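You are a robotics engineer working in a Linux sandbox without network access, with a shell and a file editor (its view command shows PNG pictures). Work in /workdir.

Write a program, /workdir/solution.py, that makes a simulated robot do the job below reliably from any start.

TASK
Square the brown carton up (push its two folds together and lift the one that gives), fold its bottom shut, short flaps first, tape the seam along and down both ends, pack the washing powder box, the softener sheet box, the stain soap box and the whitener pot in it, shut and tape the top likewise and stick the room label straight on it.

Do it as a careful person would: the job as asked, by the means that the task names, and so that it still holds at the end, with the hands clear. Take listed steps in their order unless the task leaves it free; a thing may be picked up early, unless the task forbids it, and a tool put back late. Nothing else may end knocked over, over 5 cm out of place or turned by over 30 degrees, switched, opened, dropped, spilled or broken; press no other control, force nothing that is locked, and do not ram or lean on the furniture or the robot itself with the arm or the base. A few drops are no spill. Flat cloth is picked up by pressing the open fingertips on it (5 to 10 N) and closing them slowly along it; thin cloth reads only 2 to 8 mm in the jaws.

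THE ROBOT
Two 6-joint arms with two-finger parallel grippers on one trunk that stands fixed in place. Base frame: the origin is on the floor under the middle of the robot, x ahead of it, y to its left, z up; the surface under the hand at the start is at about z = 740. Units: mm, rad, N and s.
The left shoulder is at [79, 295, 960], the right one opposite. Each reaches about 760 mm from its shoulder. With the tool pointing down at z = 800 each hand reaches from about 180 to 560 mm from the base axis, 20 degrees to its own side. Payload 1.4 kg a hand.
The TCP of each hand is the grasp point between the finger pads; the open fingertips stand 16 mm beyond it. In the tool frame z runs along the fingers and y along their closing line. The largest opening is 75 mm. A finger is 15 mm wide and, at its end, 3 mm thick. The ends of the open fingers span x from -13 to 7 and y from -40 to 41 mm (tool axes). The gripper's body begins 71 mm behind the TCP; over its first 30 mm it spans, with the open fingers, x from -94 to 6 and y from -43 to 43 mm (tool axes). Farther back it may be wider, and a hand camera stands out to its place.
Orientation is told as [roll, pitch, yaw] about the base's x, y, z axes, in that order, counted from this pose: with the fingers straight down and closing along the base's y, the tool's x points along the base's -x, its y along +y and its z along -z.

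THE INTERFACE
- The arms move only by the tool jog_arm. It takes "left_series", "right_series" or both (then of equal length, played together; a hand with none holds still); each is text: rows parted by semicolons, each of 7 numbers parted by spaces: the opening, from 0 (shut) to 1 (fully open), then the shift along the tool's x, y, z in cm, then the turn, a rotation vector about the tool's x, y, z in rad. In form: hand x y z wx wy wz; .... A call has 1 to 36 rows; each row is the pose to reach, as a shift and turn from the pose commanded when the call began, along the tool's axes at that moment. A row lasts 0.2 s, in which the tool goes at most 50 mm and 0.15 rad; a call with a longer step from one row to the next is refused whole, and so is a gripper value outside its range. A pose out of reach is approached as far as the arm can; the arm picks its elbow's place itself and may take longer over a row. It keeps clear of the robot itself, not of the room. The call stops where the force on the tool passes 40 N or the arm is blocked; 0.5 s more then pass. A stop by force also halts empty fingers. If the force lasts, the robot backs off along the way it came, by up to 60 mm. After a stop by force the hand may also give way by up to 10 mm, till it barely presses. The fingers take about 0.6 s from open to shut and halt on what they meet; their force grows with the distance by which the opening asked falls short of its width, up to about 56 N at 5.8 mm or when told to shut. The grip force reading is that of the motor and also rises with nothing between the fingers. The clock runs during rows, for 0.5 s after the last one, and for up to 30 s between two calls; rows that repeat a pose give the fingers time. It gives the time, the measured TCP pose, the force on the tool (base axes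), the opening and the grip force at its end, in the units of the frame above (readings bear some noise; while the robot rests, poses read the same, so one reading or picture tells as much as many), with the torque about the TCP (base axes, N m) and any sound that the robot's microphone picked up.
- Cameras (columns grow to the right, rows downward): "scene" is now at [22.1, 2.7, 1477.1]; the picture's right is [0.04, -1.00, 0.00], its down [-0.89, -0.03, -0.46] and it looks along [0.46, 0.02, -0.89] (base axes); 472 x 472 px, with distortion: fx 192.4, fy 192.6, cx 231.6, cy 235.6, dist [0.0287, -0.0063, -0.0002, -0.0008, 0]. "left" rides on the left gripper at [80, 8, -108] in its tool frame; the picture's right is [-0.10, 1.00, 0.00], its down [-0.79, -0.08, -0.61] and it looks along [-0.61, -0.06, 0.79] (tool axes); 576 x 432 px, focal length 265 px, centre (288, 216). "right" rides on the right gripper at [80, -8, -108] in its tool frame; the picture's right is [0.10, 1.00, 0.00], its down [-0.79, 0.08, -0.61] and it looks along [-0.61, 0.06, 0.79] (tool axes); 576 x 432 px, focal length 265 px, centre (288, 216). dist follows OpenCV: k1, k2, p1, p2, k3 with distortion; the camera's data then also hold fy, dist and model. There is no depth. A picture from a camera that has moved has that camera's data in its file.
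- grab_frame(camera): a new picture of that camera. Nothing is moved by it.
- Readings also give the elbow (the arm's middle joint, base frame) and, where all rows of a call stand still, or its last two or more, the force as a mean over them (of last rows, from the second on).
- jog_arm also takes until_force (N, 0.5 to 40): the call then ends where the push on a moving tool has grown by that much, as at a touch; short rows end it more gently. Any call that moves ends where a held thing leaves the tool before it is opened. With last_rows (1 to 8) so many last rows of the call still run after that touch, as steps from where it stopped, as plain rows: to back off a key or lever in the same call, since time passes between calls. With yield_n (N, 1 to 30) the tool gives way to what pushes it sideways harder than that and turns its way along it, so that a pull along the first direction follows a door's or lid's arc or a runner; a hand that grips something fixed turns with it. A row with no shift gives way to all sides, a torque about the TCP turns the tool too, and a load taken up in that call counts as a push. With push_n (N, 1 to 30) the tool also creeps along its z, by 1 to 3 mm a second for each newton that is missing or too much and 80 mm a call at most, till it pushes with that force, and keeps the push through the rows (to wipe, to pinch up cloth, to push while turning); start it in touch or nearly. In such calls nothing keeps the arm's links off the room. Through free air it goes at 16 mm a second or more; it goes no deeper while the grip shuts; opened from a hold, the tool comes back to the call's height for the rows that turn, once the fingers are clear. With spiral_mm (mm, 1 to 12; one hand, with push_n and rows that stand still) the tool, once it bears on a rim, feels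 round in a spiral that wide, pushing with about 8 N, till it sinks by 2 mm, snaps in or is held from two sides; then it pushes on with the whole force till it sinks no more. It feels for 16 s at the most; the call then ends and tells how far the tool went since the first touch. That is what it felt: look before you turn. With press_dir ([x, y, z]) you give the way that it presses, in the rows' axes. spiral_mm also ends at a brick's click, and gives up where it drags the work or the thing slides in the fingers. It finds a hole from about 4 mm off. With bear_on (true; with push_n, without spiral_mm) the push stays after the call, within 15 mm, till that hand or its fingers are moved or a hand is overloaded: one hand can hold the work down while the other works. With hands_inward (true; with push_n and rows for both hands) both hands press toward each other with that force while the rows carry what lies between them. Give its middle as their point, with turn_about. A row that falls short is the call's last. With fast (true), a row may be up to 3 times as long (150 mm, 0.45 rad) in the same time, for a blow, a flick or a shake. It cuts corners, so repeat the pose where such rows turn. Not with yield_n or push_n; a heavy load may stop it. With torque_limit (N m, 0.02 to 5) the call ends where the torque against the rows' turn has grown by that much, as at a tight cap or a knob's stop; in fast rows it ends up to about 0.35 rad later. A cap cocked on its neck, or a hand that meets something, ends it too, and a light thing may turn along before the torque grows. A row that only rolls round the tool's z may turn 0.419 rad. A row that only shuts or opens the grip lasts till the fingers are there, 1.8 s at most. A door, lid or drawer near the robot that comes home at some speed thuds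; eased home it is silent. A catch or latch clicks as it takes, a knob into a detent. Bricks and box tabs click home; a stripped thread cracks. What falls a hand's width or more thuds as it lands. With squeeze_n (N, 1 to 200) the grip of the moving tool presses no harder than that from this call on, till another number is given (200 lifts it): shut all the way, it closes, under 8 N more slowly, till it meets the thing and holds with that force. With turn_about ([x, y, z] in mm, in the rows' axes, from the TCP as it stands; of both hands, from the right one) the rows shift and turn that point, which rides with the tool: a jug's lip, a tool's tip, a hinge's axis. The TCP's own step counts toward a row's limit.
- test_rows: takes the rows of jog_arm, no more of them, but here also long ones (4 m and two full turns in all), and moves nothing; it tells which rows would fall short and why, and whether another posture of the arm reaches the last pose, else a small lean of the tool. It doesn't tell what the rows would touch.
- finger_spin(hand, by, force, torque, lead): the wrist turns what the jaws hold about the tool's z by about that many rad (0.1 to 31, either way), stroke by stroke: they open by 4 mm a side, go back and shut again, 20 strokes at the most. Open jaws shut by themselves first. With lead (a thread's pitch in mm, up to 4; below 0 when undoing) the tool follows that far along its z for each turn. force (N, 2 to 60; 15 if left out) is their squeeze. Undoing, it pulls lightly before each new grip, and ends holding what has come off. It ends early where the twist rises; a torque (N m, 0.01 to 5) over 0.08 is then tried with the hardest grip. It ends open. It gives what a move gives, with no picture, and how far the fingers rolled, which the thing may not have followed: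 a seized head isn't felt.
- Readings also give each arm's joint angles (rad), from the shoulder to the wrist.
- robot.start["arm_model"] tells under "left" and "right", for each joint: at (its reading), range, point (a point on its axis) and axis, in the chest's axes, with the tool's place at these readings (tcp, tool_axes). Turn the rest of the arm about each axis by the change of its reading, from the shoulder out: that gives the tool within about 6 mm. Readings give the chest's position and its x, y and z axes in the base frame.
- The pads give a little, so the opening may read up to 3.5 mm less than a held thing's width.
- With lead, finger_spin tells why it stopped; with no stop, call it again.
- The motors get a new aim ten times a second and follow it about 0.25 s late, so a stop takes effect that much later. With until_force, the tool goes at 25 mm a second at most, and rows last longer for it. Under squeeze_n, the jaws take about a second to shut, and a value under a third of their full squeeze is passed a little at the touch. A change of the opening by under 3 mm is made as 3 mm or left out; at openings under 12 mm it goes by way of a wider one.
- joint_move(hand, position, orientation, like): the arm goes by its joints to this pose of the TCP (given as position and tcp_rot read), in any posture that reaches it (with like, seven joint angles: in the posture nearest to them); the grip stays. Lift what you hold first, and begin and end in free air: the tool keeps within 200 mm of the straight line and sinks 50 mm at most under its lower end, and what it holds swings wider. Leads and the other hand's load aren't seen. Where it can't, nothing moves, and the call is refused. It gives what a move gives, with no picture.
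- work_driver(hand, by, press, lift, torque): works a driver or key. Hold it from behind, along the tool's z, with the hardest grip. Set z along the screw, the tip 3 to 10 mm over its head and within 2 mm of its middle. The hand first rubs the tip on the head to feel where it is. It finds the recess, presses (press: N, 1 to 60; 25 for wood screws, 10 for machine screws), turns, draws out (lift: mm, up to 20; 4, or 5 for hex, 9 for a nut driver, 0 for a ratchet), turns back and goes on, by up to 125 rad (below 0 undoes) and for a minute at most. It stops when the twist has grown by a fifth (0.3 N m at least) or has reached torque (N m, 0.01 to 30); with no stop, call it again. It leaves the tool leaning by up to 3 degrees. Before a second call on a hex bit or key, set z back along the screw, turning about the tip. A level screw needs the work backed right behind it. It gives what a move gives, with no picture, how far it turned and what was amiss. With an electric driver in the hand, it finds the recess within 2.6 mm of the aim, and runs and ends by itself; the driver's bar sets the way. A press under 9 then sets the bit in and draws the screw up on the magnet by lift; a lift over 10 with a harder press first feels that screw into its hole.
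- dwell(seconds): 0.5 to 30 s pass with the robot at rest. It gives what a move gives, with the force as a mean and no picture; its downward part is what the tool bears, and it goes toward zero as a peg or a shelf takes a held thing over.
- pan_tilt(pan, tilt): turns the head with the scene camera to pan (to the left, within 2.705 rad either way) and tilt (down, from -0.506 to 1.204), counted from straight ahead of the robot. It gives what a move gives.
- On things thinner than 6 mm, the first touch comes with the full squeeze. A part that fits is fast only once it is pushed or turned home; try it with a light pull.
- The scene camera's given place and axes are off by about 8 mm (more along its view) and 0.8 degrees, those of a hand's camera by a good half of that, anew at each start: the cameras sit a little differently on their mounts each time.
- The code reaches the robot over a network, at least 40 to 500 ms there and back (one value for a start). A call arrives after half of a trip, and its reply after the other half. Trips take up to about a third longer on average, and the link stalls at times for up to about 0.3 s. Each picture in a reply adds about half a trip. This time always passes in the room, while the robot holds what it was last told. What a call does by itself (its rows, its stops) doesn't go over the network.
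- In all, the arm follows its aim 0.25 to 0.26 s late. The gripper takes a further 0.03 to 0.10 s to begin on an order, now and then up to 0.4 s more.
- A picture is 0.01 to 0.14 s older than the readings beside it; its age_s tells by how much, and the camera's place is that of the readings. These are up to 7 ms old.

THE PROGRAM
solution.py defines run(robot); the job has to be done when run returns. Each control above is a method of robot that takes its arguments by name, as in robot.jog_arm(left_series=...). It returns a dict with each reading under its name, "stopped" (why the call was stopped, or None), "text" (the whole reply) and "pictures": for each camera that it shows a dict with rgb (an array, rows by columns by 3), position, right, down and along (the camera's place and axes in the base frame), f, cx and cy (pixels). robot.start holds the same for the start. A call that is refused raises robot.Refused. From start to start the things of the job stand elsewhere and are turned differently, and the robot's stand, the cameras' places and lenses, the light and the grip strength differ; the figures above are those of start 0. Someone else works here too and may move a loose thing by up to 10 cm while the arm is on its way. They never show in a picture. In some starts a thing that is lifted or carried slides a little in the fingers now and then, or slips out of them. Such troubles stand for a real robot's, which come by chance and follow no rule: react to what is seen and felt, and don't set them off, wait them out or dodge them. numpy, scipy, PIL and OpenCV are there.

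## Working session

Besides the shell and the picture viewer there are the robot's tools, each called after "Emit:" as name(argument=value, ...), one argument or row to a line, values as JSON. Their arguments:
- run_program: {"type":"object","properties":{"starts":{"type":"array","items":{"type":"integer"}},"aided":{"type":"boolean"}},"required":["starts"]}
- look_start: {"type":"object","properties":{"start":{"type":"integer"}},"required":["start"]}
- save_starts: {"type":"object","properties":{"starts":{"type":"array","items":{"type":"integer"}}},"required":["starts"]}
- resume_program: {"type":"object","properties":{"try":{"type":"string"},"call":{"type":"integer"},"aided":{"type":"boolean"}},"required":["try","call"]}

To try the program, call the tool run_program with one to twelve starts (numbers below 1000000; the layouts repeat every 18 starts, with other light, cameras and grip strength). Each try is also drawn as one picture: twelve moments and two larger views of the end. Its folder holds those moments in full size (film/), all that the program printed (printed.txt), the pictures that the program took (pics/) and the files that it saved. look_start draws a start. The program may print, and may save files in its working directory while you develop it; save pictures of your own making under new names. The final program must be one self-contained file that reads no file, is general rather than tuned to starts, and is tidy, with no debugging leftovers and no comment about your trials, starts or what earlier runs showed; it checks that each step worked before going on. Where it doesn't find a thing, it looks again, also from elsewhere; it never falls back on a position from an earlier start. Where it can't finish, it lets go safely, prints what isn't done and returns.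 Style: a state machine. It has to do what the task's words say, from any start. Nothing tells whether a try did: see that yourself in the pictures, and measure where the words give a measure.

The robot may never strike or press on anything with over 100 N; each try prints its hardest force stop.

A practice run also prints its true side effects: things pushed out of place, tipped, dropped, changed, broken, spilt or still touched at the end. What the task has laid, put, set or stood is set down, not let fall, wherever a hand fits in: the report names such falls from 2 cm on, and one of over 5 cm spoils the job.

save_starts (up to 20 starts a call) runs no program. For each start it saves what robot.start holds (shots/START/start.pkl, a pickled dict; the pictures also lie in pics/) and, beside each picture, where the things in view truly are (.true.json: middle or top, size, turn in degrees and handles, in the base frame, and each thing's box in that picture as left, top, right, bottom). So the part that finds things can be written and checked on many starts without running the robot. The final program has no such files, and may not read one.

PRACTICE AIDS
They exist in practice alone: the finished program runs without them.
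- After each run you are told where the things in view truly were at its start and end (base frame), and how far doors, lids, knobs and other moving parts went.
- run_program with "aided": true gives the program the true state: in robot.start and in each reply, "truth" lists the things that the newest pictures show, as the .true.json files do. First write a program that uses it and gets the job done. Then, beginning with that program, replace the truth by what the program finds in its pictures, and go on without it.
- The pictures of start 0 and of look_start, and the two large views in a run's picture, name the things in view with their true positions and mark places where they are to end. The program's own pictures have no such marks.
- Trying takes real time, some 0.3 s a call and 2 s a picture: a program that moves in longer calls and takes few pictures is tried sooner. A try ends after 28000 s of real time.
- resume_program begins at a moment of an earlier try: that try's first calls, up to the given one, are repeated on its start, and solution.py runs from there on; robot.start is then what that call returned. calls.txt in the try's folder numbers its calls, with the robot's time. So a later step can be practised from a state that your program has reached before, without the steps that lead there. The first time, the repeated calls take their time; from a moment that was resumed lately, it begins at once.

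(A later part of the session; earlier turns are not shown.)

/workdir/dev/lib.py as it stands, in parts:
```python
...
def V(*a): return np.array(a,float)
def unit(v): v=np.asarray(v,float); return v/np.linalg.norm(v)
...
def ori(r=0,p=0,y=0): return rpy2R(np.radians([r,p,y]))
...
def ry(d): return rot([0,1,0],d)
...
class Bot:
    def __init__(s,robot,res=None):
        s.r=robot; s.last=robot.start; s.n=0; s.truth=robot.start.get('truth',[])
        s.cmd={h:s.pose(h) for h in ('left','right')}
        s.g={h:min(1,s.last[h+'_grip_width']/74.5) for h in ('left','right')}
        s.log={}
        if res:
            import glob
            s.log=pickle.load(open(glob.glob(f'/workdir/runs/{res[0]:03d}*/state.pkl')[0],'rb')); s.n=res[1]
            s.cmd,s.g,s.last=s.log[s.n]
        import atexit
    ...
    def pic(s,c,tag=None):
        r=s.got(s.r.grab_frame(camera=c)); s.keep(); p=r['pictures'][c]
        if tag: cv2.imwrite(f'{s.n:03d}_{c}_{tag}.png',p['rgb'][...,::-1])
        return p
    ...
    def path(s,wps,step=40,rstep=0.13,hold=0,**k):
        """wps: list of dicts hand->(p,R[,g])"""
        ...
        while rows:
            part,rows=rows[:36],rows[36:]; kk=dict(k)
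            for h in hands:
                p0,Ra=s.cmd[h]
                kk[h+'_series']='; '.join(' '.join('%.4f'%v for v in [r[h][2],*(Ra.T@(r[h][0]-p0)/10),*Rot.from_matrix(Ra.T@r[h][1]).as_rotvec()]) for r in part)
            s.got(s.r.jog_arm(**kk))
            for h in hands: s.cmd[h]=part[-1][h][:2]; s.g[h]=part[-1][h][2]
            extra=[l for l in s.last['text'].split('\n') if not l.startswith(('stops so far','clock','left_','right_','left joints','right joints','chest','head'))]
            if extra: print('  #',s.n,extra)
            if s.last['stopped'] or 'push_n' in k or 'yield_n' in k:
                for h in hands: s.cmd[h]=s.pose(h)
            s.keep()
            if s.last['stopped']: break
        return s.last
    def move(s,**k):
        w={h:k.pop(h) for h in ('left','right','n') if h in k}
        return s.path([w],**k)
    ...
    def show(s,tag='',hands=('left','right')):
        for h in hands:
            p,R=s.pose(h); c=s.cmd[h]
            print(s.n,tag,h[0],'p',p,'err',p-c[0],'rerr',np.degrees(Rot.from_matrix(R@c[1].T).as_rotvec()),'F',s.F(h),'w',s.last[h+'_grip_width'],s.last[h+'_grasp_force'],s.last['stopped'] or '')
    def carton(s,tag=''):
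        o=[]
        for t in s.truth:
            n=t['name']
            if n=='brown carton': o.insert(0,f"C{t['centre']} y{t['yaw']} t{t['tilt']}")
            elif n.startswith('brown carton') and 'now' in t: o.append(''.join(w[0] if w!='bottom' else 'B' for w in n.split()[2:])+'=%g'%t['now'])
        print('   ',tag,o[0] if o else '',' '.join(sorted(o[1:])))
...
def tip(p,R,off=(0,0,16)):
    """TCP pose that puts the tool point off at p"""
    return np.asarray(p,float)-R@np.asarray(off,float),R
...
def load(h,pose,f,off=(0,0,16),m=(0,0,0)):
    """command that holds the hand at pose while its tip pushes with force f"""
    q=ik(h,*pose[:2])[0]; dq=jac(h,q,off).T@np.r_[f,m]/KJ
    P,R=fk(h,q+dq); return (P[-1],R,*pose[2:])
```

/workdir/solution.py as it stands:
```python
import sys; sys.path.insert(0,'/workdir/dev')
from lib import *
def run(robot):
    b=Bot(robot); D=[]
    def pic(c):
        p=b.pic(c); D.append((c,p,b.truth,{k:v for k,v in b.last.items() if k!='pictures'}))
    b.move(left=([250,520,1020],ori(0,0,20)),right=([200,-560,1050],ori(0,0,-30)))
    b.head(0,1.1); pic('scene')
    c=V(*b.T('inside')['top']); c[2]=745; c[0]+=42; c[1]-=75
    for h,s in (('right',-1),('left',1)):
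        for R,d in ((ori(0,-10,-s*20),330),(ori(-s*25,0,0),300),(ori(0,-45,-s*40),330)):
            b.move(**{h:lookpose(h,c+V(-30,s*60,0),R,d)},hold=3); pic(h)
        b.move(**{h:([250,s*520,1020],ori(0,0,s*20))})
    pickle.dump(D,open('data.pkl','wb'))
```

```bash
cd /workdir; cat runs/007_start0/solution.py; cat runs/008_start0/solution.py; python3 -c "
import pickle,json
import glob
for f in glob.glob('shots/0/pics/*scene.true.json'):
    for t in json.load(open(f))['things']: print(t)
"
```

```text
import sys; sys.path.insert(0,'/workdir/dev')
from lib import *
def run(robot):
    t0=time.time()
    b=Bot(robot)
    x=308
    RL=ori(-25,0,0); RR=ori(10,0,0)
    offL=(0,20,16); gL=0.53
    b.move(left=(*tip([x,120,850],RL,offL),gL),right=(*tip([x,-295,850],RR),0.02),hold=2)
    b.path([dict(left=tip([x,105,765],RL,offL),right=tip([x,-292,765],RR)),dict(left=tip([x,105,736],RL,offL),right=tip([x,-292,734],RR),n=3)],hold=2); b.show()
    b.move(right=load('right',tip([x,-284,737],RR),[0,2,-2]),n=3,hold=1); b.show(); b.carton()
    for f in (3,8,14):
        b.move(left=load('left',tip([x,88,739],RL,offL),[0,-f,-1],offL),right=load('right',tip([x,-284,740],RR),[0,f,-5]),n=2,hold=1); b.show(str(f)); b.carton()
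    b.pic('left','b');b.pic('right','b')
    for f,z in ((14,10),(14,20),(18,30),(22,40),(22,60)):
        b.move(left=load('left',tip([x,88-z*z/440,739+z],RL,offL),[0,-f,f*z/370+1],offL),right=load('right',tip([x,-284,740],RR),[0,f,-5]),n=2,hold=1); b.show(str(f)); b.carton()
    b.pic('left','c');b.pic('right','c')
    print(time.time()-t0)
import sys; sys.path.insert(0,'/workdir/dev')
from lib import *
def run(robot):
    b=Bot(robot); b.n=13
    x=308
    RL=ori(-25,0,0); RR=ori(10,0,0)
    offL=(0,20,16); gL=0.53
    f,z=22,60
    b.cmd['left']=load('left',tip([x,88-z*z/440,739+z],RL,offL),[0,-f,f*z/370+1],offL); b.cmd['right']=load('right',tip([x,-284,740],RR),[0,f,-5]); b.g=dict(left=gL,right=0.02)
    def L(a,r=216): return [x,-141+r*np.cos(np.radians(a)),738+r*np.sin(np.radians(a))]
    for a,f in ((20,10),(25,5),(35,3),(45,3)):
        b.move(left=load('left',tip(L(a),ori(-25-a*.3),offL),[0,-f,-f*a/90],offL),right=load('right',tip([x,-288,740],ori(10+a*.4)),[0,f,-3]),n=3,hold=1); b.show(str(a)); b.carton()
    for a in (35,25,15,5):
        b.move(left=tip(L(a),ori(-25-a*.3),offL),n=3,hold=1); b.show(str(a),['left']); b.carton()
    b.move(left=tip([x,130,800],RL,offL),right=tip([x,-320,900],RR),hold=3); b.carton()
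    b.pic('scene','a'); b.carton()
    b.dwell(5); b.carton()
{'name': 'brown carton', 'centre': [308.0, -19.0, 742.0], 'size': [220.0, 96.0, 4.0], 'yaw': -90.0, 'tilt': 0, 'foot_top_z': [740.0, 743.0]}
{'name': 'washing powder box', 'centre': [401.0, 391.0, 760.0], 'size': [100.0, 52.0, 32.0], 'yaw': 145.0, 'tilt': 0, 'foot_top_z': [744.0, 776.0], 'box': [128, 219, 158, 244]}
{'name': 'brown carton inside', 'top': [266.0, -19.0, 818.0], 'size': [208.0, 138.0], 'yaw': -90.0}
{'name': 'softener sheet box', 'centre': [352.0, 321.0, 757.0], 'size': [95.0, 50.0, 26.0], 'yaw': 145.0, 'tilt': 0, 'foot_top_z': [744.0, 770.0], 'box': [144, 229, 171, 254]}
{'name': 'stain soap box', 'centre': [335.0, 222.0, 757.0], 'size': [46.0, 72.0, 26.0], 'yaw': 145.0, 'tilt': 0, 'foot_top_z': [744.0, 770.0], 'box': [170, 236, 192, 256]}
{'name': 'whitener pot', 'centre': [264.0, 271.0, 764.0], 'size': [51.0, 51.0, 40.0], 'yaw': 145.0, 'tilt': 0, 'foot_top_z': [744.0, 784.0], 'box': [157, 253, 172, 269]}
{'name': 'room label', 'centre': [550.0, -365.0, 815.0], 'size': [76.0, 114.0, 0.0], 'yaw': -108.0, 'tilt': 0, 'foot_top_z': [814.0, 816.0]}
{'name': 'brown carton left bottom flap', 'centre': [226.0, 17.0, 748.0], 'handles': [[196.0, -7.0, 749.0]], 'moves': 'turns', 'axis': [-0.01, -1.0, 0.03], 'pivot': [264.0, 16.0, 748.0], 'now': 0.0, 'shut_open': [90.0, 0.0], 'box': [210, 264, 248, 285]}
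{'name': 'brown carton left wall', 'centre': [308.0, 16.0, 748.0], 'moves': 'turns', 'axis': [-1.0, 0.01, 0.0], 'pivot': [308.0, -59.0, 749.0], 'now': 2.0, 'shut_open': [90.0, 0.0], 'box': [211, 244, 249, 266]}
{'name': 'brown carton front bottom flap', 'centre': [222.0, -18.0, 742.0], 'handles': [[192.0, 17.0, 742.0]], 'moves': 'turns', 'axis': [0.01, 1.0, 0.0], 'pivot': [260.0, -19.0, 742.0], 'now': 0.0, 'shut_open': [90.0, 0.0], 'box': [248, 267, 250, 285]}
{'name': 'brown carton left top flap', 'centre': [391.0, 16.0, 748.0], 'handles': [[421.0, 16.0, 748.0]], 'moves': 'turns', 'axis': [0.01, 1.0, -0.03], 'pivot': [353.0, 16.0, 748.0], 'now': 0.0, 'shut_open': [90.0, 0.0], 'box': [214, 228, 248, 245]}
{'name': 'brown carton front top flap', 'centre': [395.0, -19.0, 742.0], 'handles': [[424.0, -20.0, 742.0]], 'moves': 'turns', 'axis': [-0.01, -1.0, 0.0], 'pivot': [356.0, -19.0, 742.0], 'now': 0.0, 'shut_open': [90.0, 0.0]}
{'name': 'brown carton back bottom flap', 'centre': [221.0, -168.0, 751.0], 'handles': [[191.0, -204.0, 751.0]], 'moves': 'turns', 'axis': [-0.01, -1.0, 0.0], 'pivot': [259.0, -169.0, 751.0], 'now': 0.0, 'shut_open': [90.0, 0.0], 'box': [250, 267, 308, 288]}
{'name': 'brown carton back wall', 'centre': [307.0, -169.0, 751.0], 'moves': 'turns', 'axis': [-1.0, 0.01, 0.0], 'pivot': [307.0, -279.0, 749.0], 'now': 178.0, 'shut_open': [90.0, 0.0], 'box': [249, 244, 306, 269]}
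{'name': 'goods tray', 'centre': [350.0, 319.0, 746.0], 'size': [190.0, 270.0, 12.0], 'yaw': 145.0, 'tilt': 0, 'foot_top_z': [740.0, 752.0], 'box': [120, 211, 197, 279]}
{'name': 'brown carton back top flap', 'centre': [394.0, -169.0, 751.0], 'handles': [[423.0, -169.0, 751.0]], 'moves': 'turns', 'axis': [0.01, 1.0, 0.0], 'pivot': [355.0, -169.0, 751.0], 'now': 0.0, 'shut_open': [90.0, 0.0], 'box': [250, 228, 302, 246]}
```

View /workdir/runs/008_start0/film.png

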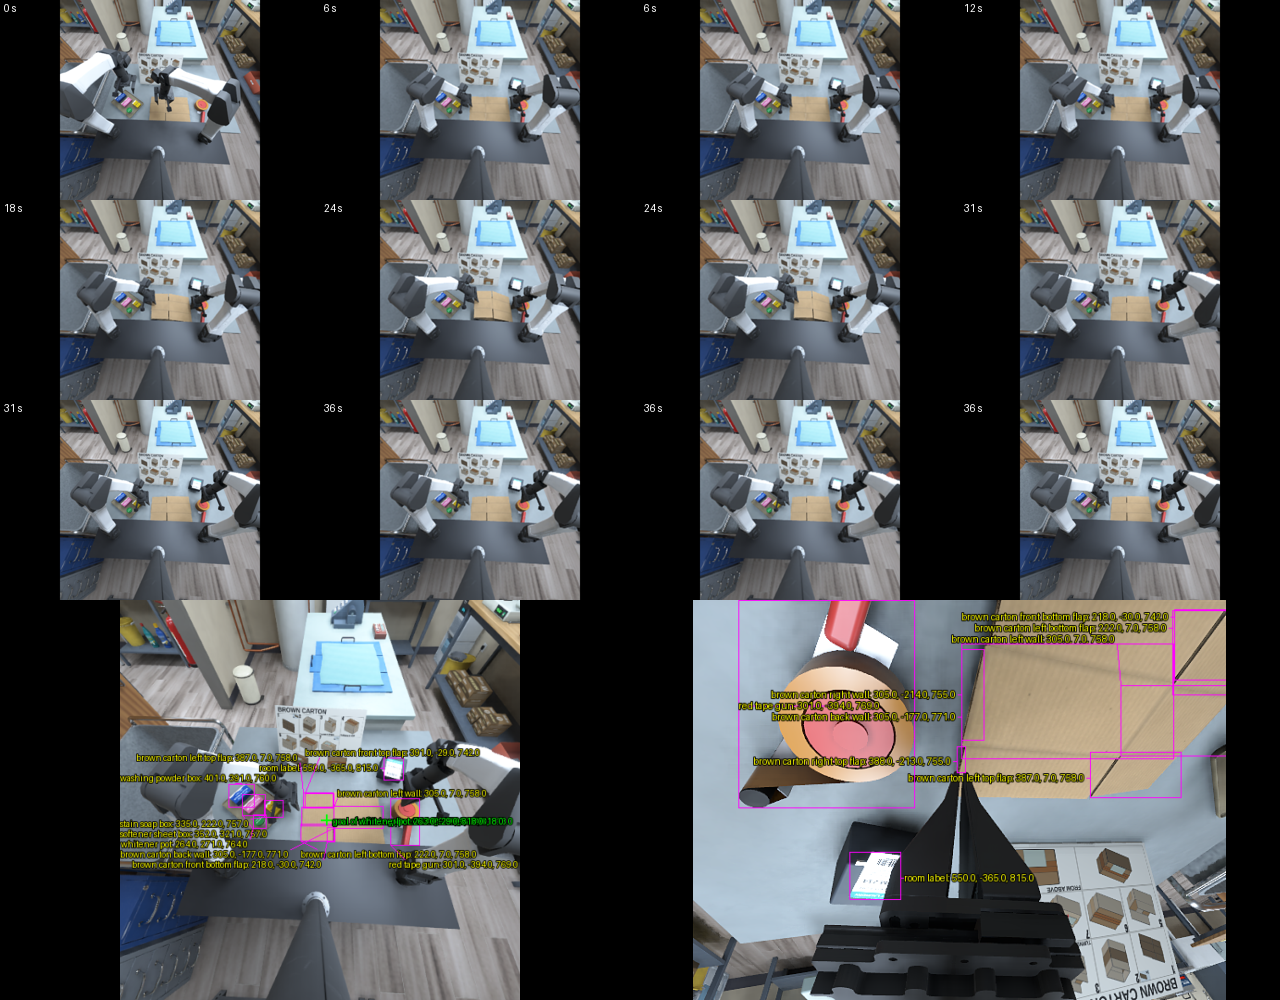

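```bash
cd /workdir; ls runs/002_start1 runs/003_start6 runs/004_start0 runs/002_start1/pics runs/003_start6/pics | head -120; cat dev/mont.py
```

```text
runs/002_start1:
pics

runs/002_start1/pics:
000_left.json
000_left.png
000_right.json
000_right.png
000_scene.json
000_scene.png

runs/003_start6:
calls.txt
film
film.png
pics
printed.txt
solution.py

runs/003_start6/pics:
000_left.json
000_left.png
000_right.json
000_right.png
000_scene.json
000_scene.png
002_scene.json
002_scene.png
005_right.json
005_right.png
008_right.json
008_right.png
010_right.json
010_right.png
012_right.json
012_right.png
015_right.json
015_right.png
017_right.json
017_right.png
020_right.json
020_right.png

runs/004_start0:
004_right_board.png
006_right_board2.png
008_right_board3.png
011_right_label.png
013_right_label2.png
015_right_label3.png
018_right_gun.png
020_right_gun3.png
023_right_gun4.png
calls.txt
film
film.png
pics
printed.txt
solution.py
import sys,cv2,numpy as np,glob,os
# usage: mont.py out cols scale files...
out,cols,sc=sys.argv[1],int(sys.argv[2]),float(sys.argv[3])
ims=[]
for f in sys.argv[4:]:
    im=cv2.imread(f)
    if 'right' in os.path.basename(f) or 'left' in os.path.basename(f): im=im[::-1,::-1].copy()
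    im=cv2.resize(im,None,fx=sc,fy=sc,interpolation=cv2.INTER_CUBIC if sc>1 else cv2.INTER_AREA)
    cv2.putText(im,os.path.basename(f)[:-4],(4,16),0,0.55,(0,255,255),2)
    ims.append(im)
H=max(i.shape[0] for i in ims);W=max(i.shape[1] for i in ims)
rows=(len(ims)+cols-1)//cols
g=np.zeros((rows*H,cols*W,3),np.uint8)
for k,i in enumerate(ims): g[k//cols*H:k//cols*H+i.shape[0],k%cols*W:k%cols*W+i.shape[1]]=i
cv2.imwrite(out,g)
```

```bash
cd /workdir; python3 dev/mont.py tmp/a.png 2 1.3 runs/004_start0/018_right_gun.png runs/004_start0/020_right_gun3.png runs/004_start0/023_right_gun4.png runs/004_start0/006_right_board2.png
```

```text
(no output)
```

View /workdir/tmp/a.png

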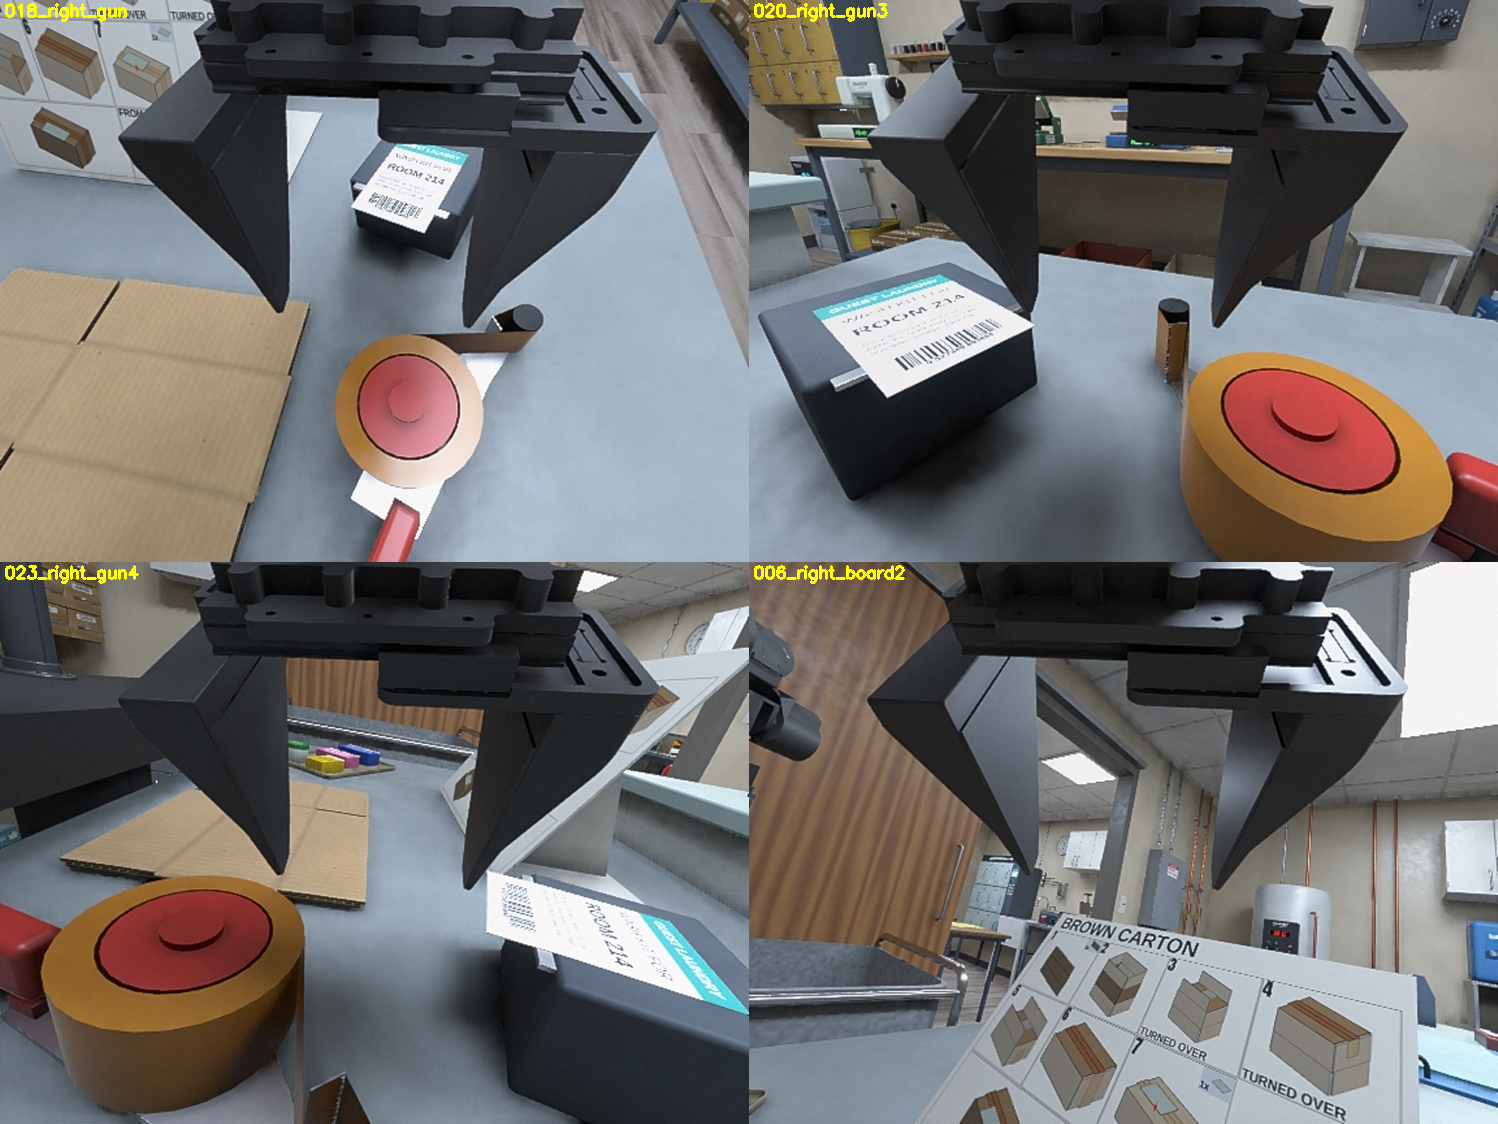

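```bash
cd /workdir; python3 -c "
import cv2,numpy as np
a=cv2.imread('runs/004_start0/018_right_gun.png')[::-1,::-1]
b=cv2.imread('runs/004_start0/020_right_gun3.png')[::-1,::-1]
A=cv2.resize(a[215:315,330:440],None,fx=7,fy=7,interpolation=cv2.INTER_CUBIC)
B=cv2.resize(b[215:315,280:390],None,fx=7,fy=7,interpolation=cv2.INTER_CUBIC)
cv2.imwrite('tmp/a.png',(255*(np.hstack([A,B])/255.)**0.7).astype(np.uint8))
"; python3 dev/mont.py tmp/b.png 3 0.9 runs/003_start6/pics/0{05,08,10,12,15,17}_right.png
```

```text
(no output)
```

View /workdir/tmp/a.png

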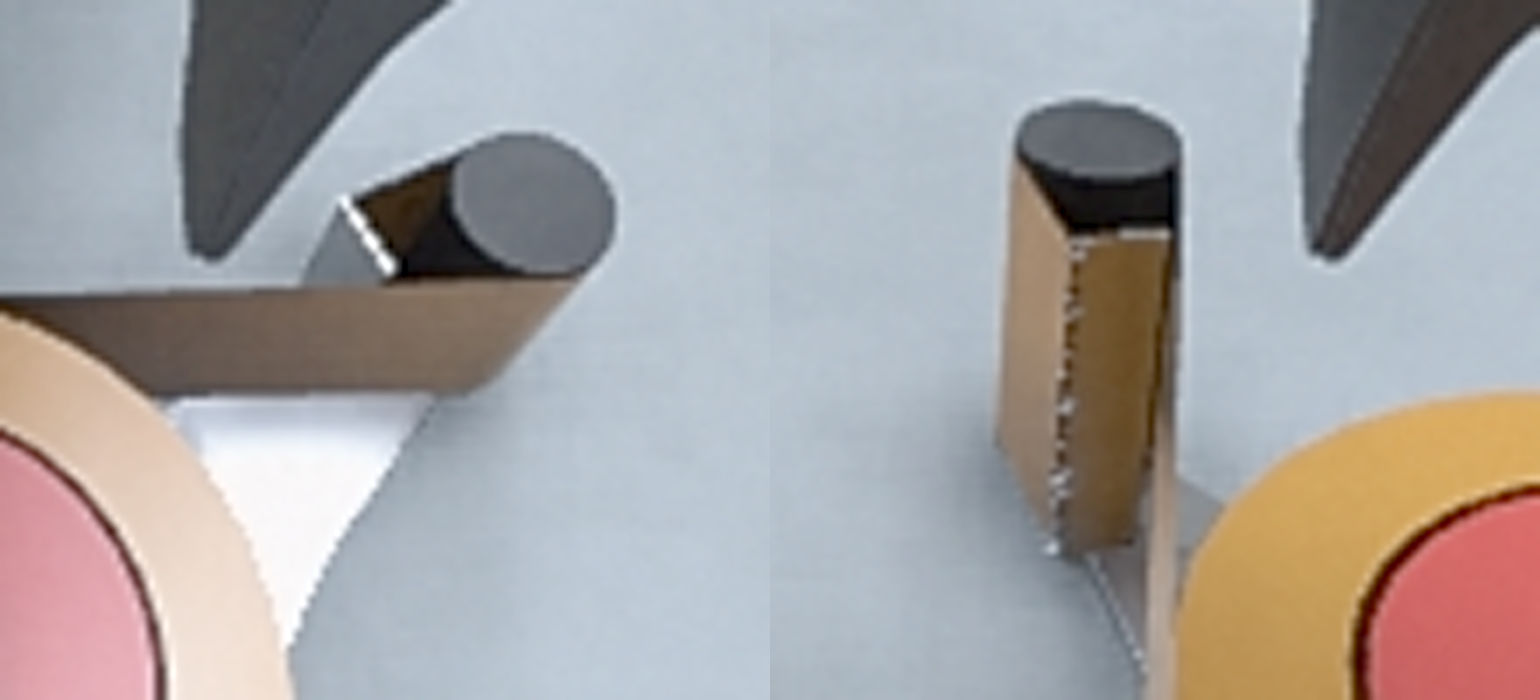

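```bash
cd /workdir; cat > solution.py <<'E'
import sys; sys.path.insert(0,'/workdir/dev')
from lib import *
def run(robot):
    b=Bot(robot,res=(8,14))
    x=308
    offL=(0,20,16)
    def step(th,f,n=3):
        k=np.clip((th-18)/72,0,1); yC=-290+215*k
        a=np.radians(th); A=V(x,yC+150+216*np.cos(a),738+216*np.sin(a)); C=V(x,yC,740)
        d=unit(C-A)
        RL=ry(-15*k)@ori(-25-10*min(1,2*k)); RR=ori(10+40*np.clip((th-25)/80,0,1))
        e=np.clip((th-50)/30,0,1)
        off=V(0,20,16)*(1-e)+V(0,0,0)*e
        return dict(left=load('left',tip(A,RL,off),f*d,off),right=load('right',tip(C,RR),[0,-f*d[1],-3]),n=n)
    for th,f in ((25,7),(35,5),(45,4),(60,3),(75,2),(90,2),(100,2),(110,2)):
        b.path([step(th,f)],hold=1); b.show(str(th)); b.carton()
    b.pic('scene','a')
    for th in (100,90,80):
        b.path([step(th,0)],hold=1); b.show(str(th)); b.carton()
    p,R=b.cmd['left']; b.move(left=(p-R[:,2]*60,R),hold=2); b.carton()
    b.pic('scene','b'); b.carton()
E
```

```text
(no output)
```

Emit:
resume_program(
  try="008_start0",
  call=14,
  aided=true,
)

```text
start 0: the program ran to its end; ended at 36 s after 14 calls; force stops 7, the hardest at 67 N; side effects: kit tray was pushed out of place; kit carton right is still touched; picture: runs/010_start0/film.png
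truly, at the start (base frame, mm): brown carton middle [308.0, -19.0, 742.0], turned -90.0 degrees; washing powder box middle [401.0, 391.0, 760.0], turned 145.0 degrees; brown carton inside top [266.0, -19.0, 818.0], turned -90.0 degrees; softener sheet box middle [352.0, 321.0, 757.0], turned 145.0 degrees; stain soap box middle [335.0, 222.0, 757.0], turned 145.0 degrees; whitener pot middle [264.0, 271.0, 764.0], turned 145.0 degrees; room label middle [550.0, -365.0, 815.0], turned -108.0 degrees; brown carton left bottom flap middle [226.0, 17.0, 748.0], turned to 0.0 degrees (shut 90.0, open 0.0); brown carton left wall middle [308.0, 16.0, 748.0], turned to 2.0 degrees (shut 90.0, open 0.0); brown carton front bottom flap middle [222.0, -18.0, 742.0], turned to 0.0 degrees (shut 90.0, open 0.0); brown carton left top flap middle [391.0, 16.0, 748.0], turned to 0.0 degrees (shut 90.0, open 0.0); brown carton front top flap middle [395.0, -19.0, 742.0], turned to 0.0 degrees (shut 90.0, open 0.0); brown carton back bottom flap middle [221.0, -168.0, 751.0], turned to 0.0 degrees (shut 90.0, open 0.0); brown carton back wall middle [307.0, -169.0, 751.0], turned to 178.0 degrees (shut 90.0, open 0.0); goods tray middle [350.0, 319.0, 746.0], turned 145.0 degrees; brown carton back top flap middle [394.0, -169.0, 751.0], turned to 0.0 degrees (shut 90.0, open 0.0)
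truly, at the end (base frame, mm): brown carton middle [323.0, 123.0, 742.0], turned -91.0 degrees; washing powder box middle [386.0, 461.0, 760.0], turned 154.0 degrees; brown carton inside top [281.0, 124.0, 818.0], turned -91.0 degrees; softener sheet box middle [349.0, 386.0, 757.0], turned 154.0 degrees; stain soap box middle [348.0, 287.0, 757.0], turned 155.0 degrees; whitener pot middle [270.0, 321.0, 764.0], turned 154.0 degrees; room label middle [550.0, -365.0, 815.0], turned -108.0 degrees; brown carton right wall middle [319.0, -62.0, 746.0], turned to 2.9 degrees (shut 90.0, open 0.0); brown carton right bottom flap middle [237.0, -60.0, 746.0], turned to 0.2 degrees (shut 90.0, open 0.0); brown carton right top flap middle [401.0, -63.0, 746.0], turned to 0.2 degrees (shut 90.0, open 0.0); brown carton back wall middle [320.0, -26.0, 753.0], turned to 177.1 degrees (shut 90.0, open 0.0); brown carton back bottom flap middle [234.0, -24.0, 753.0], turned to 0.1 degrees (shut 90.0, open 0.0); brown carton back top flap middle [406.0, -28.0, 753.0], turned to 0.0 degrees (shut 90.0, open 0.0); brown carton left wall middle [324.0, 159.0, 749.0], turned to 2.9 degrees (shut 90.0, open 0.0); red tape gun middle [302.0, -385.0, 769.0], turned -17.0 degrees; brown carton left bottom flap middle [242.0, 161.0, 749.0], turned to 0.4 degrees (shut 90.0, open 0.0)
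truly, parts that move: brown carton left bottom flap turns from 90 (shut) to 0 (open) degrees: 0 at the start, 0 to 0.4 on the way, 0.4 at the end; brown carton left wall turns from 90 (shut) to 0 (open) degrees: 2 at the start, 2 to 18.1 on the way, 2.9 at the end; brown carton front bottom flap turns from 90 (shut) to 0 (open) degrees: 0 at the start, 0 to 0 on the way, 0 at the end; brown carton left top flap turns from 90 (shut) to 0 (open) degrees: 0 at the start, 0 to 0.4 on the way, 0.4 at the end; brown carton front top flap turns from 90 (shut) to 0 (open) degrees: 0 at the start, 0 to 0 on the way, 0 at the end; brown carton back bottom flap turns from 90 (shut) to 0 (open) degrees: 0 at the start, 0 to 0.1 on the way, 0.1 at the end; brown carton back wall turns from 90 (shut) to 0 (open) degrees: 178 at the start, 161.9 to 178 on the way, 177.1 at the end; brown carton back top flap turns from 90 (shut) to 0 (open) degrees: 0 at the start, 0 to 0 on the way, 0 at the end
readings are from after the stop); the commanded pose is now the measured one
22 110 r p [ 318.7 -181.4  754.9] err [0. 0. 0.] rerr [0. 0. 0.] F [ 0.7 -1.  -2. ] w 2.3 0.0 stopped in row 5 (right hand): the force on the tool passed its limit at 58 N (the readings are from after the stop); the commanded pose is now the measured one
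     C[315.0, 87.0, 742.0] y-90.0 t0 bBf=0.1 btf=0 bw=177.5 fBf=0 lBf=0.4 lw=2.5 rBf=0.2 rw=2.5
  # 24 ['stopped in row 4 (right hand): the force on the tool passed its limit at 67 N (the readings are from after the stop); the commanded pose is now the measured one']
24 100 l p [297.3  37.8 942. ] err [0. 0. 0.] rerr [0. 0. 0.] F [-1.7  0.8  0.8] w 39.9 0.0 stopped in row 4 (right hand): the force on the tool passed its limit at 67 N (the readings are from after the stop); the commanded pose is now the measured one
24 100 r p [ 321.1 -156.7  753.6] err [0. 0. 0.] rerr [0. 0. 0.] F [-2.6 -0.3 -0.4] w 2.3 0.0 stopped in row 4 (right hand): the force on the tool passed its limit at 67 N (the readings are from after the stop); the commanded pose is now the measured one
     C[322.0, 115.0, 742.0] y-91.0 t0 bBf=0.1 btf=0 bw=177.2 fBf=0 lBf=0.4 lw=2.8 rBf=0.2 rw=2.8
  # 25 ['stopped in row 4 (right hand): the force on the tool passed its limit at 41 N (the readings are from after the stop); the commanded pose is now the measured one']
25 90 l p [304.6  53.6 946.9] err [0. 0. 0.] rerr [0. 0. 0.] F [-3.3  1.5  0.8] w 39.9 0.1 stopped in row 4 (right hand): the force on the tool passed its limit at 41 N (the readings are from after the stop); the commanded pose is now the measured one
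25 90 r p [ 318.2 -149.5  753.8] err [0. 0. 0.] rerr [0. 0. 0.] F [-0.8  0.1 -0.6] w 2.3 0.0 stopped in row 4 (right hand): the force on the tool passed its limit at 41 N (the readings are from after the stop); the commanded pose is now the measured one
     C[323.0, 121.0, 742.0] y-91.0 t0 bBf=0.1 btf=0 bw=177.1 fBf=0 ftf=0 lBf=0.4 lw=2.9 rBf=0.2 rw=2.9
26 80 l p [316.1  76.8 944.2] err [ 8.1 -5.8 -6.5] rerr [ 0.7 -0.1  1.2] F [ 2.8 -3.3 -0.4] w 39.9 0.0 
26 80 r p [ 316.6 -146.8  754. ] err [ 11.  -27.    8.1] rerr [-4.6 -1.1 -2.3] F [  0.5 -18.1  17.8] w 2.6 0.7 
     C[323.0, 122.0, 742.0] y-91.0 t0 bBf=0.1 btf=0 bw=177.1 fBf=0 ftf=0 lBf=0.4 lw=2.9 rBf=0.2 rw=2.9
     C[323.0, 123.0, 742.0] y-91.0 t0 bBf=0.1 btf=0 bw=177.1 fBf=0 lBf=0.4 lw=2.9 rBf=0.2 rw=2.9
     C[323.0, 123.0, 742.0] y-91.0 t0 bBf=0.1 btf=0 bw=177.1 fBf=0 lBf=0.4 lw=2.9 rBf=0.2 rw=2.9
```

```bash
cd /workdir; cut -c1-220 runs/010_start0/printed.txt | head -40
```

```text
15 25 l p [305.8  60.2 847.2] err [ -6.1  17.3 -16.2] rerr [4.1 2.4 0.5] F [ 2.   2.9 -3. ] w 40.3 1.3 
15 25 r p [ 310.6 -291.3  756.3] err [  4.4 -42.2  -0.6] rerr [-9.6 -0.4  1.1] F [  4.  -13.8   5.1] w 2.6 0.4 
     C[306.0, -31.0, 785.0] y-89.0 t18 bw=164.2 fBf=0 ftf=0 lBf=-0 ltf=0 lw=15.7 rBf=0.1 rw=15.7
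16 35 l p [311.1  71.4 881.8] err [ 3.1  6.8 -9.3] rerr [3.  0.4 1.2] F [ 4.7  0.6 -0.9] w 40.3 1.1 
16 35 r p [ 311.6 -275.   756.3] err [  4.2 -45.6   0.4] rerr [-11.1  -0.6   1. ] F [  1.  -12.2   8.7] w 2.6 2.0 
     C[311.0, -19.0, 813.0] y-90.0 t22 bw=168.3 fBf=0 ftf=0 lBf=-0 ltf=0 lw=11.7 rBf=0.2 rw=11.7
17 45 l p [308.7  82.6 907.4] err [ 3.3  6.3 -9.9] rerr [2.9 0.5 1.1] F [ 3.6 -0.2 -0.6] w 40.3 1.0 
17 45 r p [ 312.8 -255.4  756.2] err [  5.1 -49.5   1.4] rerr [-12.2  -1.1   0.7] F [  0.4 -15.6  11.4] w 3.0 3.0 
     C[310.0, -6.0, 831.0] y-90.0 t26 btf=0 bw=169.7 fBf=-0 lBf=0 ltf=0 lw=10.3 rBf=0.2 rw=10.3
  # 18 ['stopped in row 4 (right hand): the force on the tool passed its limit at 40 N (the readings are from after the stop); the commanded pose is now the measured one']
18 60 l p [308.6  89.7 923.9] err [0. 0. 0.] rerr [0. 0. 0.] F [-2.1  1.9  0.9] w 40.3 0.5 stopped in row 4 (right hand): the force on the tool passed its limit at 40 N (the readings are from after the stop); the command
18 60 r p [ 315.5 -244.4  755.5] err [0. 0. 0.] rerr [0. 0. 0.] F [0.4 0.5 0.5] w 2.3 0.1 stopped in row 4 (right hand): the force on the tool passed its limit at 40 N (the readings are from after the stop); the commande
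     C[311.0, 3.0, 843.0] y-89.0 t28 bBf=0 btf=0 bw=170.5 fBf=-0 lBf=0 ltf=0 lw=9.5 rBf=0.2 rw=9.5
  # 19 ['heard: thud', 'stopped in row 4 (right hand): the force on the tool passed its limit at 45 N (the readings are from after the stop); the commanded pose is now the measured one']
19 75 l p [308.7  88.8 929.7] err [0. 0. 0.] rerr [0. 0. 0.] F [-3.5  1.6  1.4] w 39.9 0.1 stopped in row 4 (right hand): the force on the tool passed its limit at 45 N (the readings are from after the stop); the command
19 75 r p [ 317.3 -215.3  755.3] err [0. 0. 0.] rerr [0. 0. 0.] F [-1.7  2.7 -0.7] w 2.3 0.0 stopped in row 4 (right hand): the force on the tool passed its limit at 45 N (the readings are from after the stop); the comma
     C[309.0, 56.0, 742.0] y-89.0 t0 bBf=0.1 btf=0 bw=177.5 lBf=0.4 ltf=0.4 lw=2.5 rBf=0.2 rw=2.5
  # 20 ['stopped in row 5 (right hand): the force on the tool passed its limit at 54 N (the readings are from after the stop); the commanded pose is now the measured one']
20 90 l p [306.2  80.9 935.6] err [0. 0. 0.] rerr [0. 0. 0.] F [-5.   0.3 -0.7] w 39.9 0.1 stopped in row 5 (right hand): the force on the tool passed its limit at 54 N (the readings are from after the stop); the command
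20 90 r p [ 317.1 -197.3  755.2] err [0. 0. 0.] rerr [0. 0. 0.] F [0.1 0.2 0.4] w 2.3 0.1 stopped in row 5 (right hand): the force on the tool passed its limit at 54 N (the readings are from after the stop); the commande
     C[312.0, 72.0, 742.0] y-90.0 t0 bBf=0.1 btf=0 bw=177.9 lBf=0.4 ltf=0.4 lw=2.1 rBf=0.2 rw=2.1
  # 21 ['stopped in row 5 (right hand): the force on the tool passed its limit at 64 N (the readings are from after the stop); the commanded pose is now the measured one']
21 100 l p [301.   62.7 935. ] err [0. 0. 0.] rerr [0. 0. 0.] F [-0.6  0.6 -0.2] w 39.9 0.1 stopped in row 5 (right hand): the force on the tool passed its limit at 64 N (the readings are from after the stop); the comman
21 100 r p [ 317.9 -192.6  755.2] err [0. 0. 0.] rerr [0. 0. 0.] F [-0.3 -0.4 -0.1] w 2.3 0.0 stopped in row 5 (right hand): the force on the tool passed its limit at 64 N (the readings are from after the stop); the comm
     C[313.0, 76.0, 742.0] y-90.0 t0 bBf=0.1 btf=0 bw=177.9 fBf=-0 lBf=0.4 lw=2.1 rBf=0.2 rw=2.1
  # 22 ['stopped in row 5 (right hand): the force on the tool passed its limit at 58 N (the readings are from after the stop); the commanded pose is now the measured one']
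22 110 l p [293.1  33.8 930. ] err [0. 0. 0.] rerr [0. 0. 0.] F [ 4.8 -3.7  0.6] w 39.9 0.0 stopped in row 5 (right hand): the force on the tool passed its limit at 58 N (the readings are from after the stop); the comman
22 110 r p [ 318.7 -181.4  754.9] err [0. 0. 0.] rerr [0. 0. 0.] F [ 0.7 -1.  -2. ] w 2.3 0.0 stopped in row 5 (right hand): the force on the tool passed its limit at 58 N (the readings are from after the stop); the comm
     C[315.0, 87.0, 742.0] y-90.0 t0 bBf=0.1 btf=0 bw=177.5 fBf=0 lBf=0.4 lw=2.5 rBf=0.2 rw=2.5
  # 24 ['stopped in row 4 (right hand): the force on the tool passed its limit at 67 N (the readings are from after the stop); the commanded pose is now the measured one']
24 100 l p [297.3  37.8 942. ] err [0. 0. 0.] rerr [0. 0. 0.] F [-1.7  0.8  0.8] w 39.9 0.0 stopped in row 4 (right hand): the force on the tool passed its limit at 67 N (the readings are from after the stop); the comman
24 100 r p [ 321.1 -156.7  753.6] err [0. 0. 0.] rerr [0. 0. 0.] F [-2.6 -0.3 -0.4] w 2.3 0.0 stopped in row 4 (right hand): the force on the tool passed its limit at 67 N (the readings are from after the stop); the comm
     C[322.0, 115.0, 742.0] y-91.0 t0 bBf=0.1 btf=0 bw=177.2 fBf=0 lBf=0.4 lw=2.8 rBf=0.2 rw=2.8
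  # 25 ['stopped in row 4 (right hand): the force on the tool passed its limit at 41 N (the readings are from after the stop); the commanded pose is now the measured one']
25 90 l p [304.6  53.6 946.9] err [0. 0. 0.] rerr [0. 0. 0.] F [-3.3  1.5  0.8] w 39.9 0.1 stopped in row 4 (right hand): the force on the tool passed its limit at 41 N (the readings are from after the stop); the command
25 90 r p [ 318.2 -149.5  753.8] err [0. 0. 0.] rerr [0. 0. 0.] F [-0.8  0.1 -0.6] w 2.3 0.0 stopped in row 4 (right hand): the force on the tool passed its limit at 41 N (the readings are from after the stop); the comma
     C[323.0, 121.0, 742.0] y-91.0 t0 bBf=0.1 btf=0 bw=177.1 fBf=0 ftf=0 lBf=0.4 lw=2.9 rBf=0.2 rw=2.9
26 80 l p [316.1  76.8 944.2] err [ 8.1 -5.8 -6.5] rerr [ 0.7 -0.1  1.2] F [ 2.8 -3.3 -0.4] w 39.9 0.0 
26 80 r p [ 316.6 -146.8  754. ] err [ 11.  -27.    8.1] rerr [-4.6 -1.1 -2.3] F [  0.5 -18.1  17.8] w 2.6 0.7 
     C[323.0, 122.0, 742.0] y-91.0 t0 bBf=0.1 btf=0 bw=177.1 fBf=0 ftf=0 lBf=0.4 lw=2.9 rBf=0.2 rw=2.9
```

```bash
cd /workdir
python3 - <<'E'
import re
s=open('dev/lib.py').read()
s=s.replace("            if s.last['stopped']: break\n","            if s.last['stopped'] and 'until_force' not in k and 'torque_limit' not in k and s.strict: s.show('STOP'); s.carton(); raise SystemExit('stopped')\n            if s.last['stopped']: break\n")
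s=s.replace("        s.log={}\n","        s.log={}; s.strict=True\n")
s=s.replace("s.last[h+'_grasp_force'],s.last['stopped'] or '')","s.last[h+'_grasp_force'])")
s=s.replace("print('  #',s.n,extra)","print('  #',s.n,[e[:110] for e in extra])")
open('dev/lib.py','w').write(s)
E
cat > solution.py <<'E'
import sys; sys.path.insert(0,'/workdir/dev')
from lib import *
def run(robot):
    b=Bot(robot,res=(8,14))
    x=308
    def step(th,f,yC=-292,zC=740,al=10,n=3):
        k=np.clip((th-18)/72,0,1)
        a=np.radians(th); A=V(x,yC+150+216*np.cos(a),738+216*np.sin(a)); C=V(x,yC,zC)
        d=unit(C-A)
        RL=ry(-15*k)@ori(-25-10*min(1,2*k)); RR=ori(al)
        e=np.clip((th-50)/30,0,1)
        off=V(0,20,16)*(1-e)+V(0,0,0)*e
        return dict(left=load('left',tip(A,RL,off),f*d,off),right=load('right',tip(C,RR),[0,-f*d[1],-2*(zC<741)]),n=n)
    for a in ((25,7),(35,5),(45,4),(60,3),(65,2,-292,760),(70,2,-180,760,25),(80,2,-120,760,35),(90,2,-120,760,40),(100,2,-120,760,45),(110,2,-120,760,50)):
        b.path([step(*a)],hold=1); b.show(str(a[0])); b.carton()
    b.pic('scene','a')
    for th in (100,90,80):
        b.path([step(th,0,-120,760,50)],hold=1); b.show(str(th),['left']); b.carton()
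    p,R=b.cmd['left']; b.move(left=(p-R[:,2]*60,R),hold=2); b.carton()
    b.pic('scene','b'); b.carton()
E
```

```text
(no output)
```

Emit:
resume_program(
  try="008_start0",
  call=14,
  aided=true,
)

```text
start 0: the program ran to its end; ended at 39 s after 16 calls; force stops 0; side effects: kit carton is still touched; kit carton left is still touched; picture: runs/011_start0/film.png
truly, at the start (base frame, mm): brown carton middle [308.0, -19.0, 742.0], turned -90.0 degrees; washing powder box middle [401.0, 391.0, 760.0], turned 145.0 degrees; brown carton inside top [266.0, -19.0, 818.0], turned -90.0 degrees; softener sheet box middle [352.0, 321.0, 757.0], turned 145.0 degrees; stain soap box middle [335.0, 222.0, 757.0], turned 145.0 degrees; whitener pot middle [264.0, 271.0, 764.0], turned 145.0 degrees; room label middle [550.0, -365.0, 815.0], turned -108.0 degrees; brown carton left bottom flap middle [226.0, 17.0, 748.0], turned to 0.0 degrees (shut 90.0, open 0.0); brown carton left wall middle [308.0, 16.0, 748.0], turned to 2.0 degrees (shut 90.0, open 0.0); brown carton front bottom flap middle [222.0, -18.0, 742.0], turned to 0.0 degrees (shut 90.0, open 0.0); brown carton left top flap middle [391.0, 16.0, 748.0], turned to 0.0 degrees (shut 90.0, open 0.0); brown carton front top flap middle [395.0, -19.0, 742.0], turned to 0.0 degrees (shut 90.0, open 0.0); brown carton back bottom flap middle [221.0, -168.0, 751.0], turned to 0.0 degrees (shut 90.0, open 0.0); brown carton back wall middle [307.0, -169.0, 751.0], turned to 178.0 degrees (shut 90.0, open 0.0); goods tray middle [350.0, 319.0, 746.0], turned 145.0 degrees; brown carton back top flap middle [394.0, -169.0, 751.0], turned to 0.0 degrees (shut 90.0, open 0.0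)
truly, at the end (base frame, mm): brown carton middle [293.0, 106.0, 853.0], turned -85.0 degrees; washing powder box middle [401.0, 391.0, 760.0], turned 145.0 degrees; brown carton inside top [257.0, 26.0, 854.0], turned -85.0 degrees; softener sheet box middle [352.0, 321.0, 757.0], turned 145.0 degrees; stain soap box middle [335.0, 222.0, 757.0], turned 145.0 degrees; whitener pot middle [264.0, 271.0, 764.0], turned 145.0 degrees; room label middle [550.0, -365.0, 815.0], turned -108.0 degrees; brown carton left wall middle [299.0, 30.0, 965.0], turned to 89.8 degrees (shut 90.0, open 0.0); brown carton left bottom flap middle [217.0, 23.0, 965.0], turned to 0.1 degrees (shut 90.0, open 0.0); brown carton left top flap middle [381.0, 37.0, 965.0], turned to 0.1 degrees (shut 90.0, open 0.0); brown carton back wall middle [306.0, -47.0, 854.0], turned to 90.2 degrees (shut 90.0, open 0.0); brown carton back bottom flap middle [220.0, -55.0, 854.0], turned to -0.0 degrees (shut 90.0, open 0.0); brown carton back top flap middle [392.0, -39.0, 854.0], turned to 0.8 degrees (shut 90.0, open 0.0); brown carton front bottom flap middle [206.0, 99.0, 853.0], turned to -0.0 degrees (shut 90.0, open 0.0); brown carton front top flap middle [379.0, 113.0, 853.0], turned to 0.0 degrees (shut 90.0, open 0.0); brown carton right wall middle [299.0, 29.0, 742.0], turned to 89.8 degrees (shut 90.0, open 0.0)
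truly, parts that move: brown carton left bottom flap turns from 90 (shut) to 0 (open) degrees: 0 at the start, 0 to 0.1 on the way, 0.1 at the end; brown carton left wall turns from 90 (shut) to 0 (open) degrees: 2 at the start, 2 to 128.6 on the way, 89.8 at the end; brown carton front bottom flap turns from 90 (shut) to 0 (open) degrees: 0 at the start, 0 to 0 on the way, -0 at the end; brown carton left top flap turns from 90 (shut) to 0 (open) degrees: 0 at the start, 0 to 0.1 on the way, 0.1 at the end; brown carton front top flap turns from 90 (shut) to 0 (open) degrees: 0 at the start, 0 to 0 on the way, 0 at the end; brown carton back bottom flap turns from 90 (shut) to 0 (open) degrees: 0 at the start, 0 to 0 on the way, -0 at the end; brown carton back wall turns from 90 (shut) to 0 (open) degrees: 178 at the start, 51.4 to 178 on the way, 90.2 at the end; brown carton back top flap turns from 90 (shut) to 0 (open) degrees: 0 at the start, 0 to 0.8 on the way, 0.8 at the end
 -84.0, 830.0] y-88.0 t53 bBf=-0 btf=0 bw=121.6 lBf=0 ltf=0 lw=58.4 rBf=0.1 rw=58.4
20 70 l p [311.   47.9 953.5] err [5.6 8.8 5.6] rerr [ 2.3 -0.6  2.6] F [4.3 3.5 8.5] w 40.3 0.9
20 70 r p [ 315.1 -219.   770.2] err [  6.6 -37.2  -6.3] rerr [-10.1  -1.5   0.4] F [ 0.5 -8.7  2.3] w 1.7 0.1
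     C[314.0, -1.0, 835.0] y-90.0 t57 bBf=-0 btf=0 bw=114.6 fBf=-0 lBf=0 ltf=0 lw=65.4 rBf=0.1 rw=65.4
21 80 l p [328.2  63.6 974.7] err [21.8 -2.6 26.2] rerr [-2.  -5.7  2.1] F [ 4.1  3.  12.3] w 39.9 0.1
21 80 r p [ 312.2 -163.5  759.8] err [  3.5 -38.3 -15.6] rerr [-10.8  -0.1  -1.2] F [ 1.3 -9.7  2.2] w 1.7 0.0
     C[313.0, 35.0, 846.0] y-91.0 t70 bBf=-0 btf=0 bw=105 ftf=0 lBf=0 ltf=0 lw=75 rBf=0.1 rw=75
22 90 l p [318.5  14.9 987.4] err [ 12.5 -14.7  36.9] rerr [-7. -6. -1.] F [-1.8  4.6  7.4] w 39.6 0.0
22 90 r p [ 311.  -141.2  767.4] err [  2.6 -13.9  -6.9] rerr [-5.5 -0.4 -0.5] F [ 0.3 -3.3  1.6] w 2.0 0.1
     C[314.0, 20.0, 853.0] y88.0 t90 bBf=-0 btf=0 bw=80.2 ftf=0 lBf=0 ltf=0 lw=99.8 rBf=0.1 rw=99.8
23 100 l p [315.7 -25.8 982.3] err [ 10.  -19.1  36.6] rerr [-7.8 -4.9 -1.6] F [-3.   2.6  5.8] w 39.6 0.0
23 100 r p [ 312.  -135.7  769.5] err [ 3.9 -6.6 -3.4] rerr [-3.7  0.2 -0.9] F [ 1.1 -0.6  2.2] w 2.0 0.1
     C[311.0, 3.0, 851.0] y88.0 t103 bBf=-0 btf=0.4 bw=66.6 ftf=0 lBf=0 ltf=0 lw=113.4 rBf=0.1 rw=113.4
24 110 l p [306.2 -46.6 943.1] err [ 0.9 -4.9  8.8] rerr [-2.4 -1.5 -0.9] F [-5.1  5.5 -0.2] w 39.9 0.1
24 110 r p [ 312.5 -130.   774.7] err [4.6 0.8 3.3] rerr [-1.2 -0.2 -0.4] F [-0.2  1.   3.4] w 2.3 0.2
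     C[294.0, 28.0, 831.0] y95.0 t129 bBf=-0 btf=0.8 bw=51.4 fBf=-0 ftf=0 lBf=0.1 ltf=0.1 lw=128.6 rw=128.6
26 100 l p [317.2 -17.9 955.8] err [  9.2 -10.4   5.1] rerr [-1.3 -1.4  0.8] F [ 5.4 -5.4  1.9] w 39.9 0.1
     C[298.0, 46.0, 837.0] y95.0 t123 bBf=-0 btf=0.8 bw=57.1 fBf=-0 ftf=0 lBf=0.1 ltf=0.1 lw=122.9 rw=122.9
27 90 l p [316.1  12.  970.4] err [  8.1 -18.   16.4] rerr [-4.  -2.1 -0.2] F [ 3.8 -4.7  4.5] w 39.6 0.1
     C[298.0, 60.0, 845.0] y97.0 t115 bBf=-0 btf=0.8 bw=65.4 fBf=-0 ftf=0 lBf=0.1 ltf=0.1 lw=114.6 rw=114.6
28 80 l p [323.1  42.2 981.3] err [ 15.1 -25.3  30.6] rerr [-6.9 -4.3 -1. ] F [ 3.4 -5.2  7.4] w 39.6 0.0
     C[302.0, 74.0, 852.0] y106.0 t107 bBf=-0 btf=0.8 bw=73 fBf=-0 ftf=0 lBf=0.1 ltf=0.1 lw=107 rw=107
     C[293.0, 106.0, 853.0] y-85.0 t90 bBf=-0 btf=0.8 bw=90.1 fBf=-0 ftf=0 lBf=0.1 ltf=0.1 lw=89.9 rw=89.9
     C[293.0, 106.0, 853.0] y-85.0 t90 bBf=-0 btf=0.8 bw=90.2 fBf=-0 ftf=0 lBf=0.1 ltf=0.1 lw=89.8 rw=89.8
```

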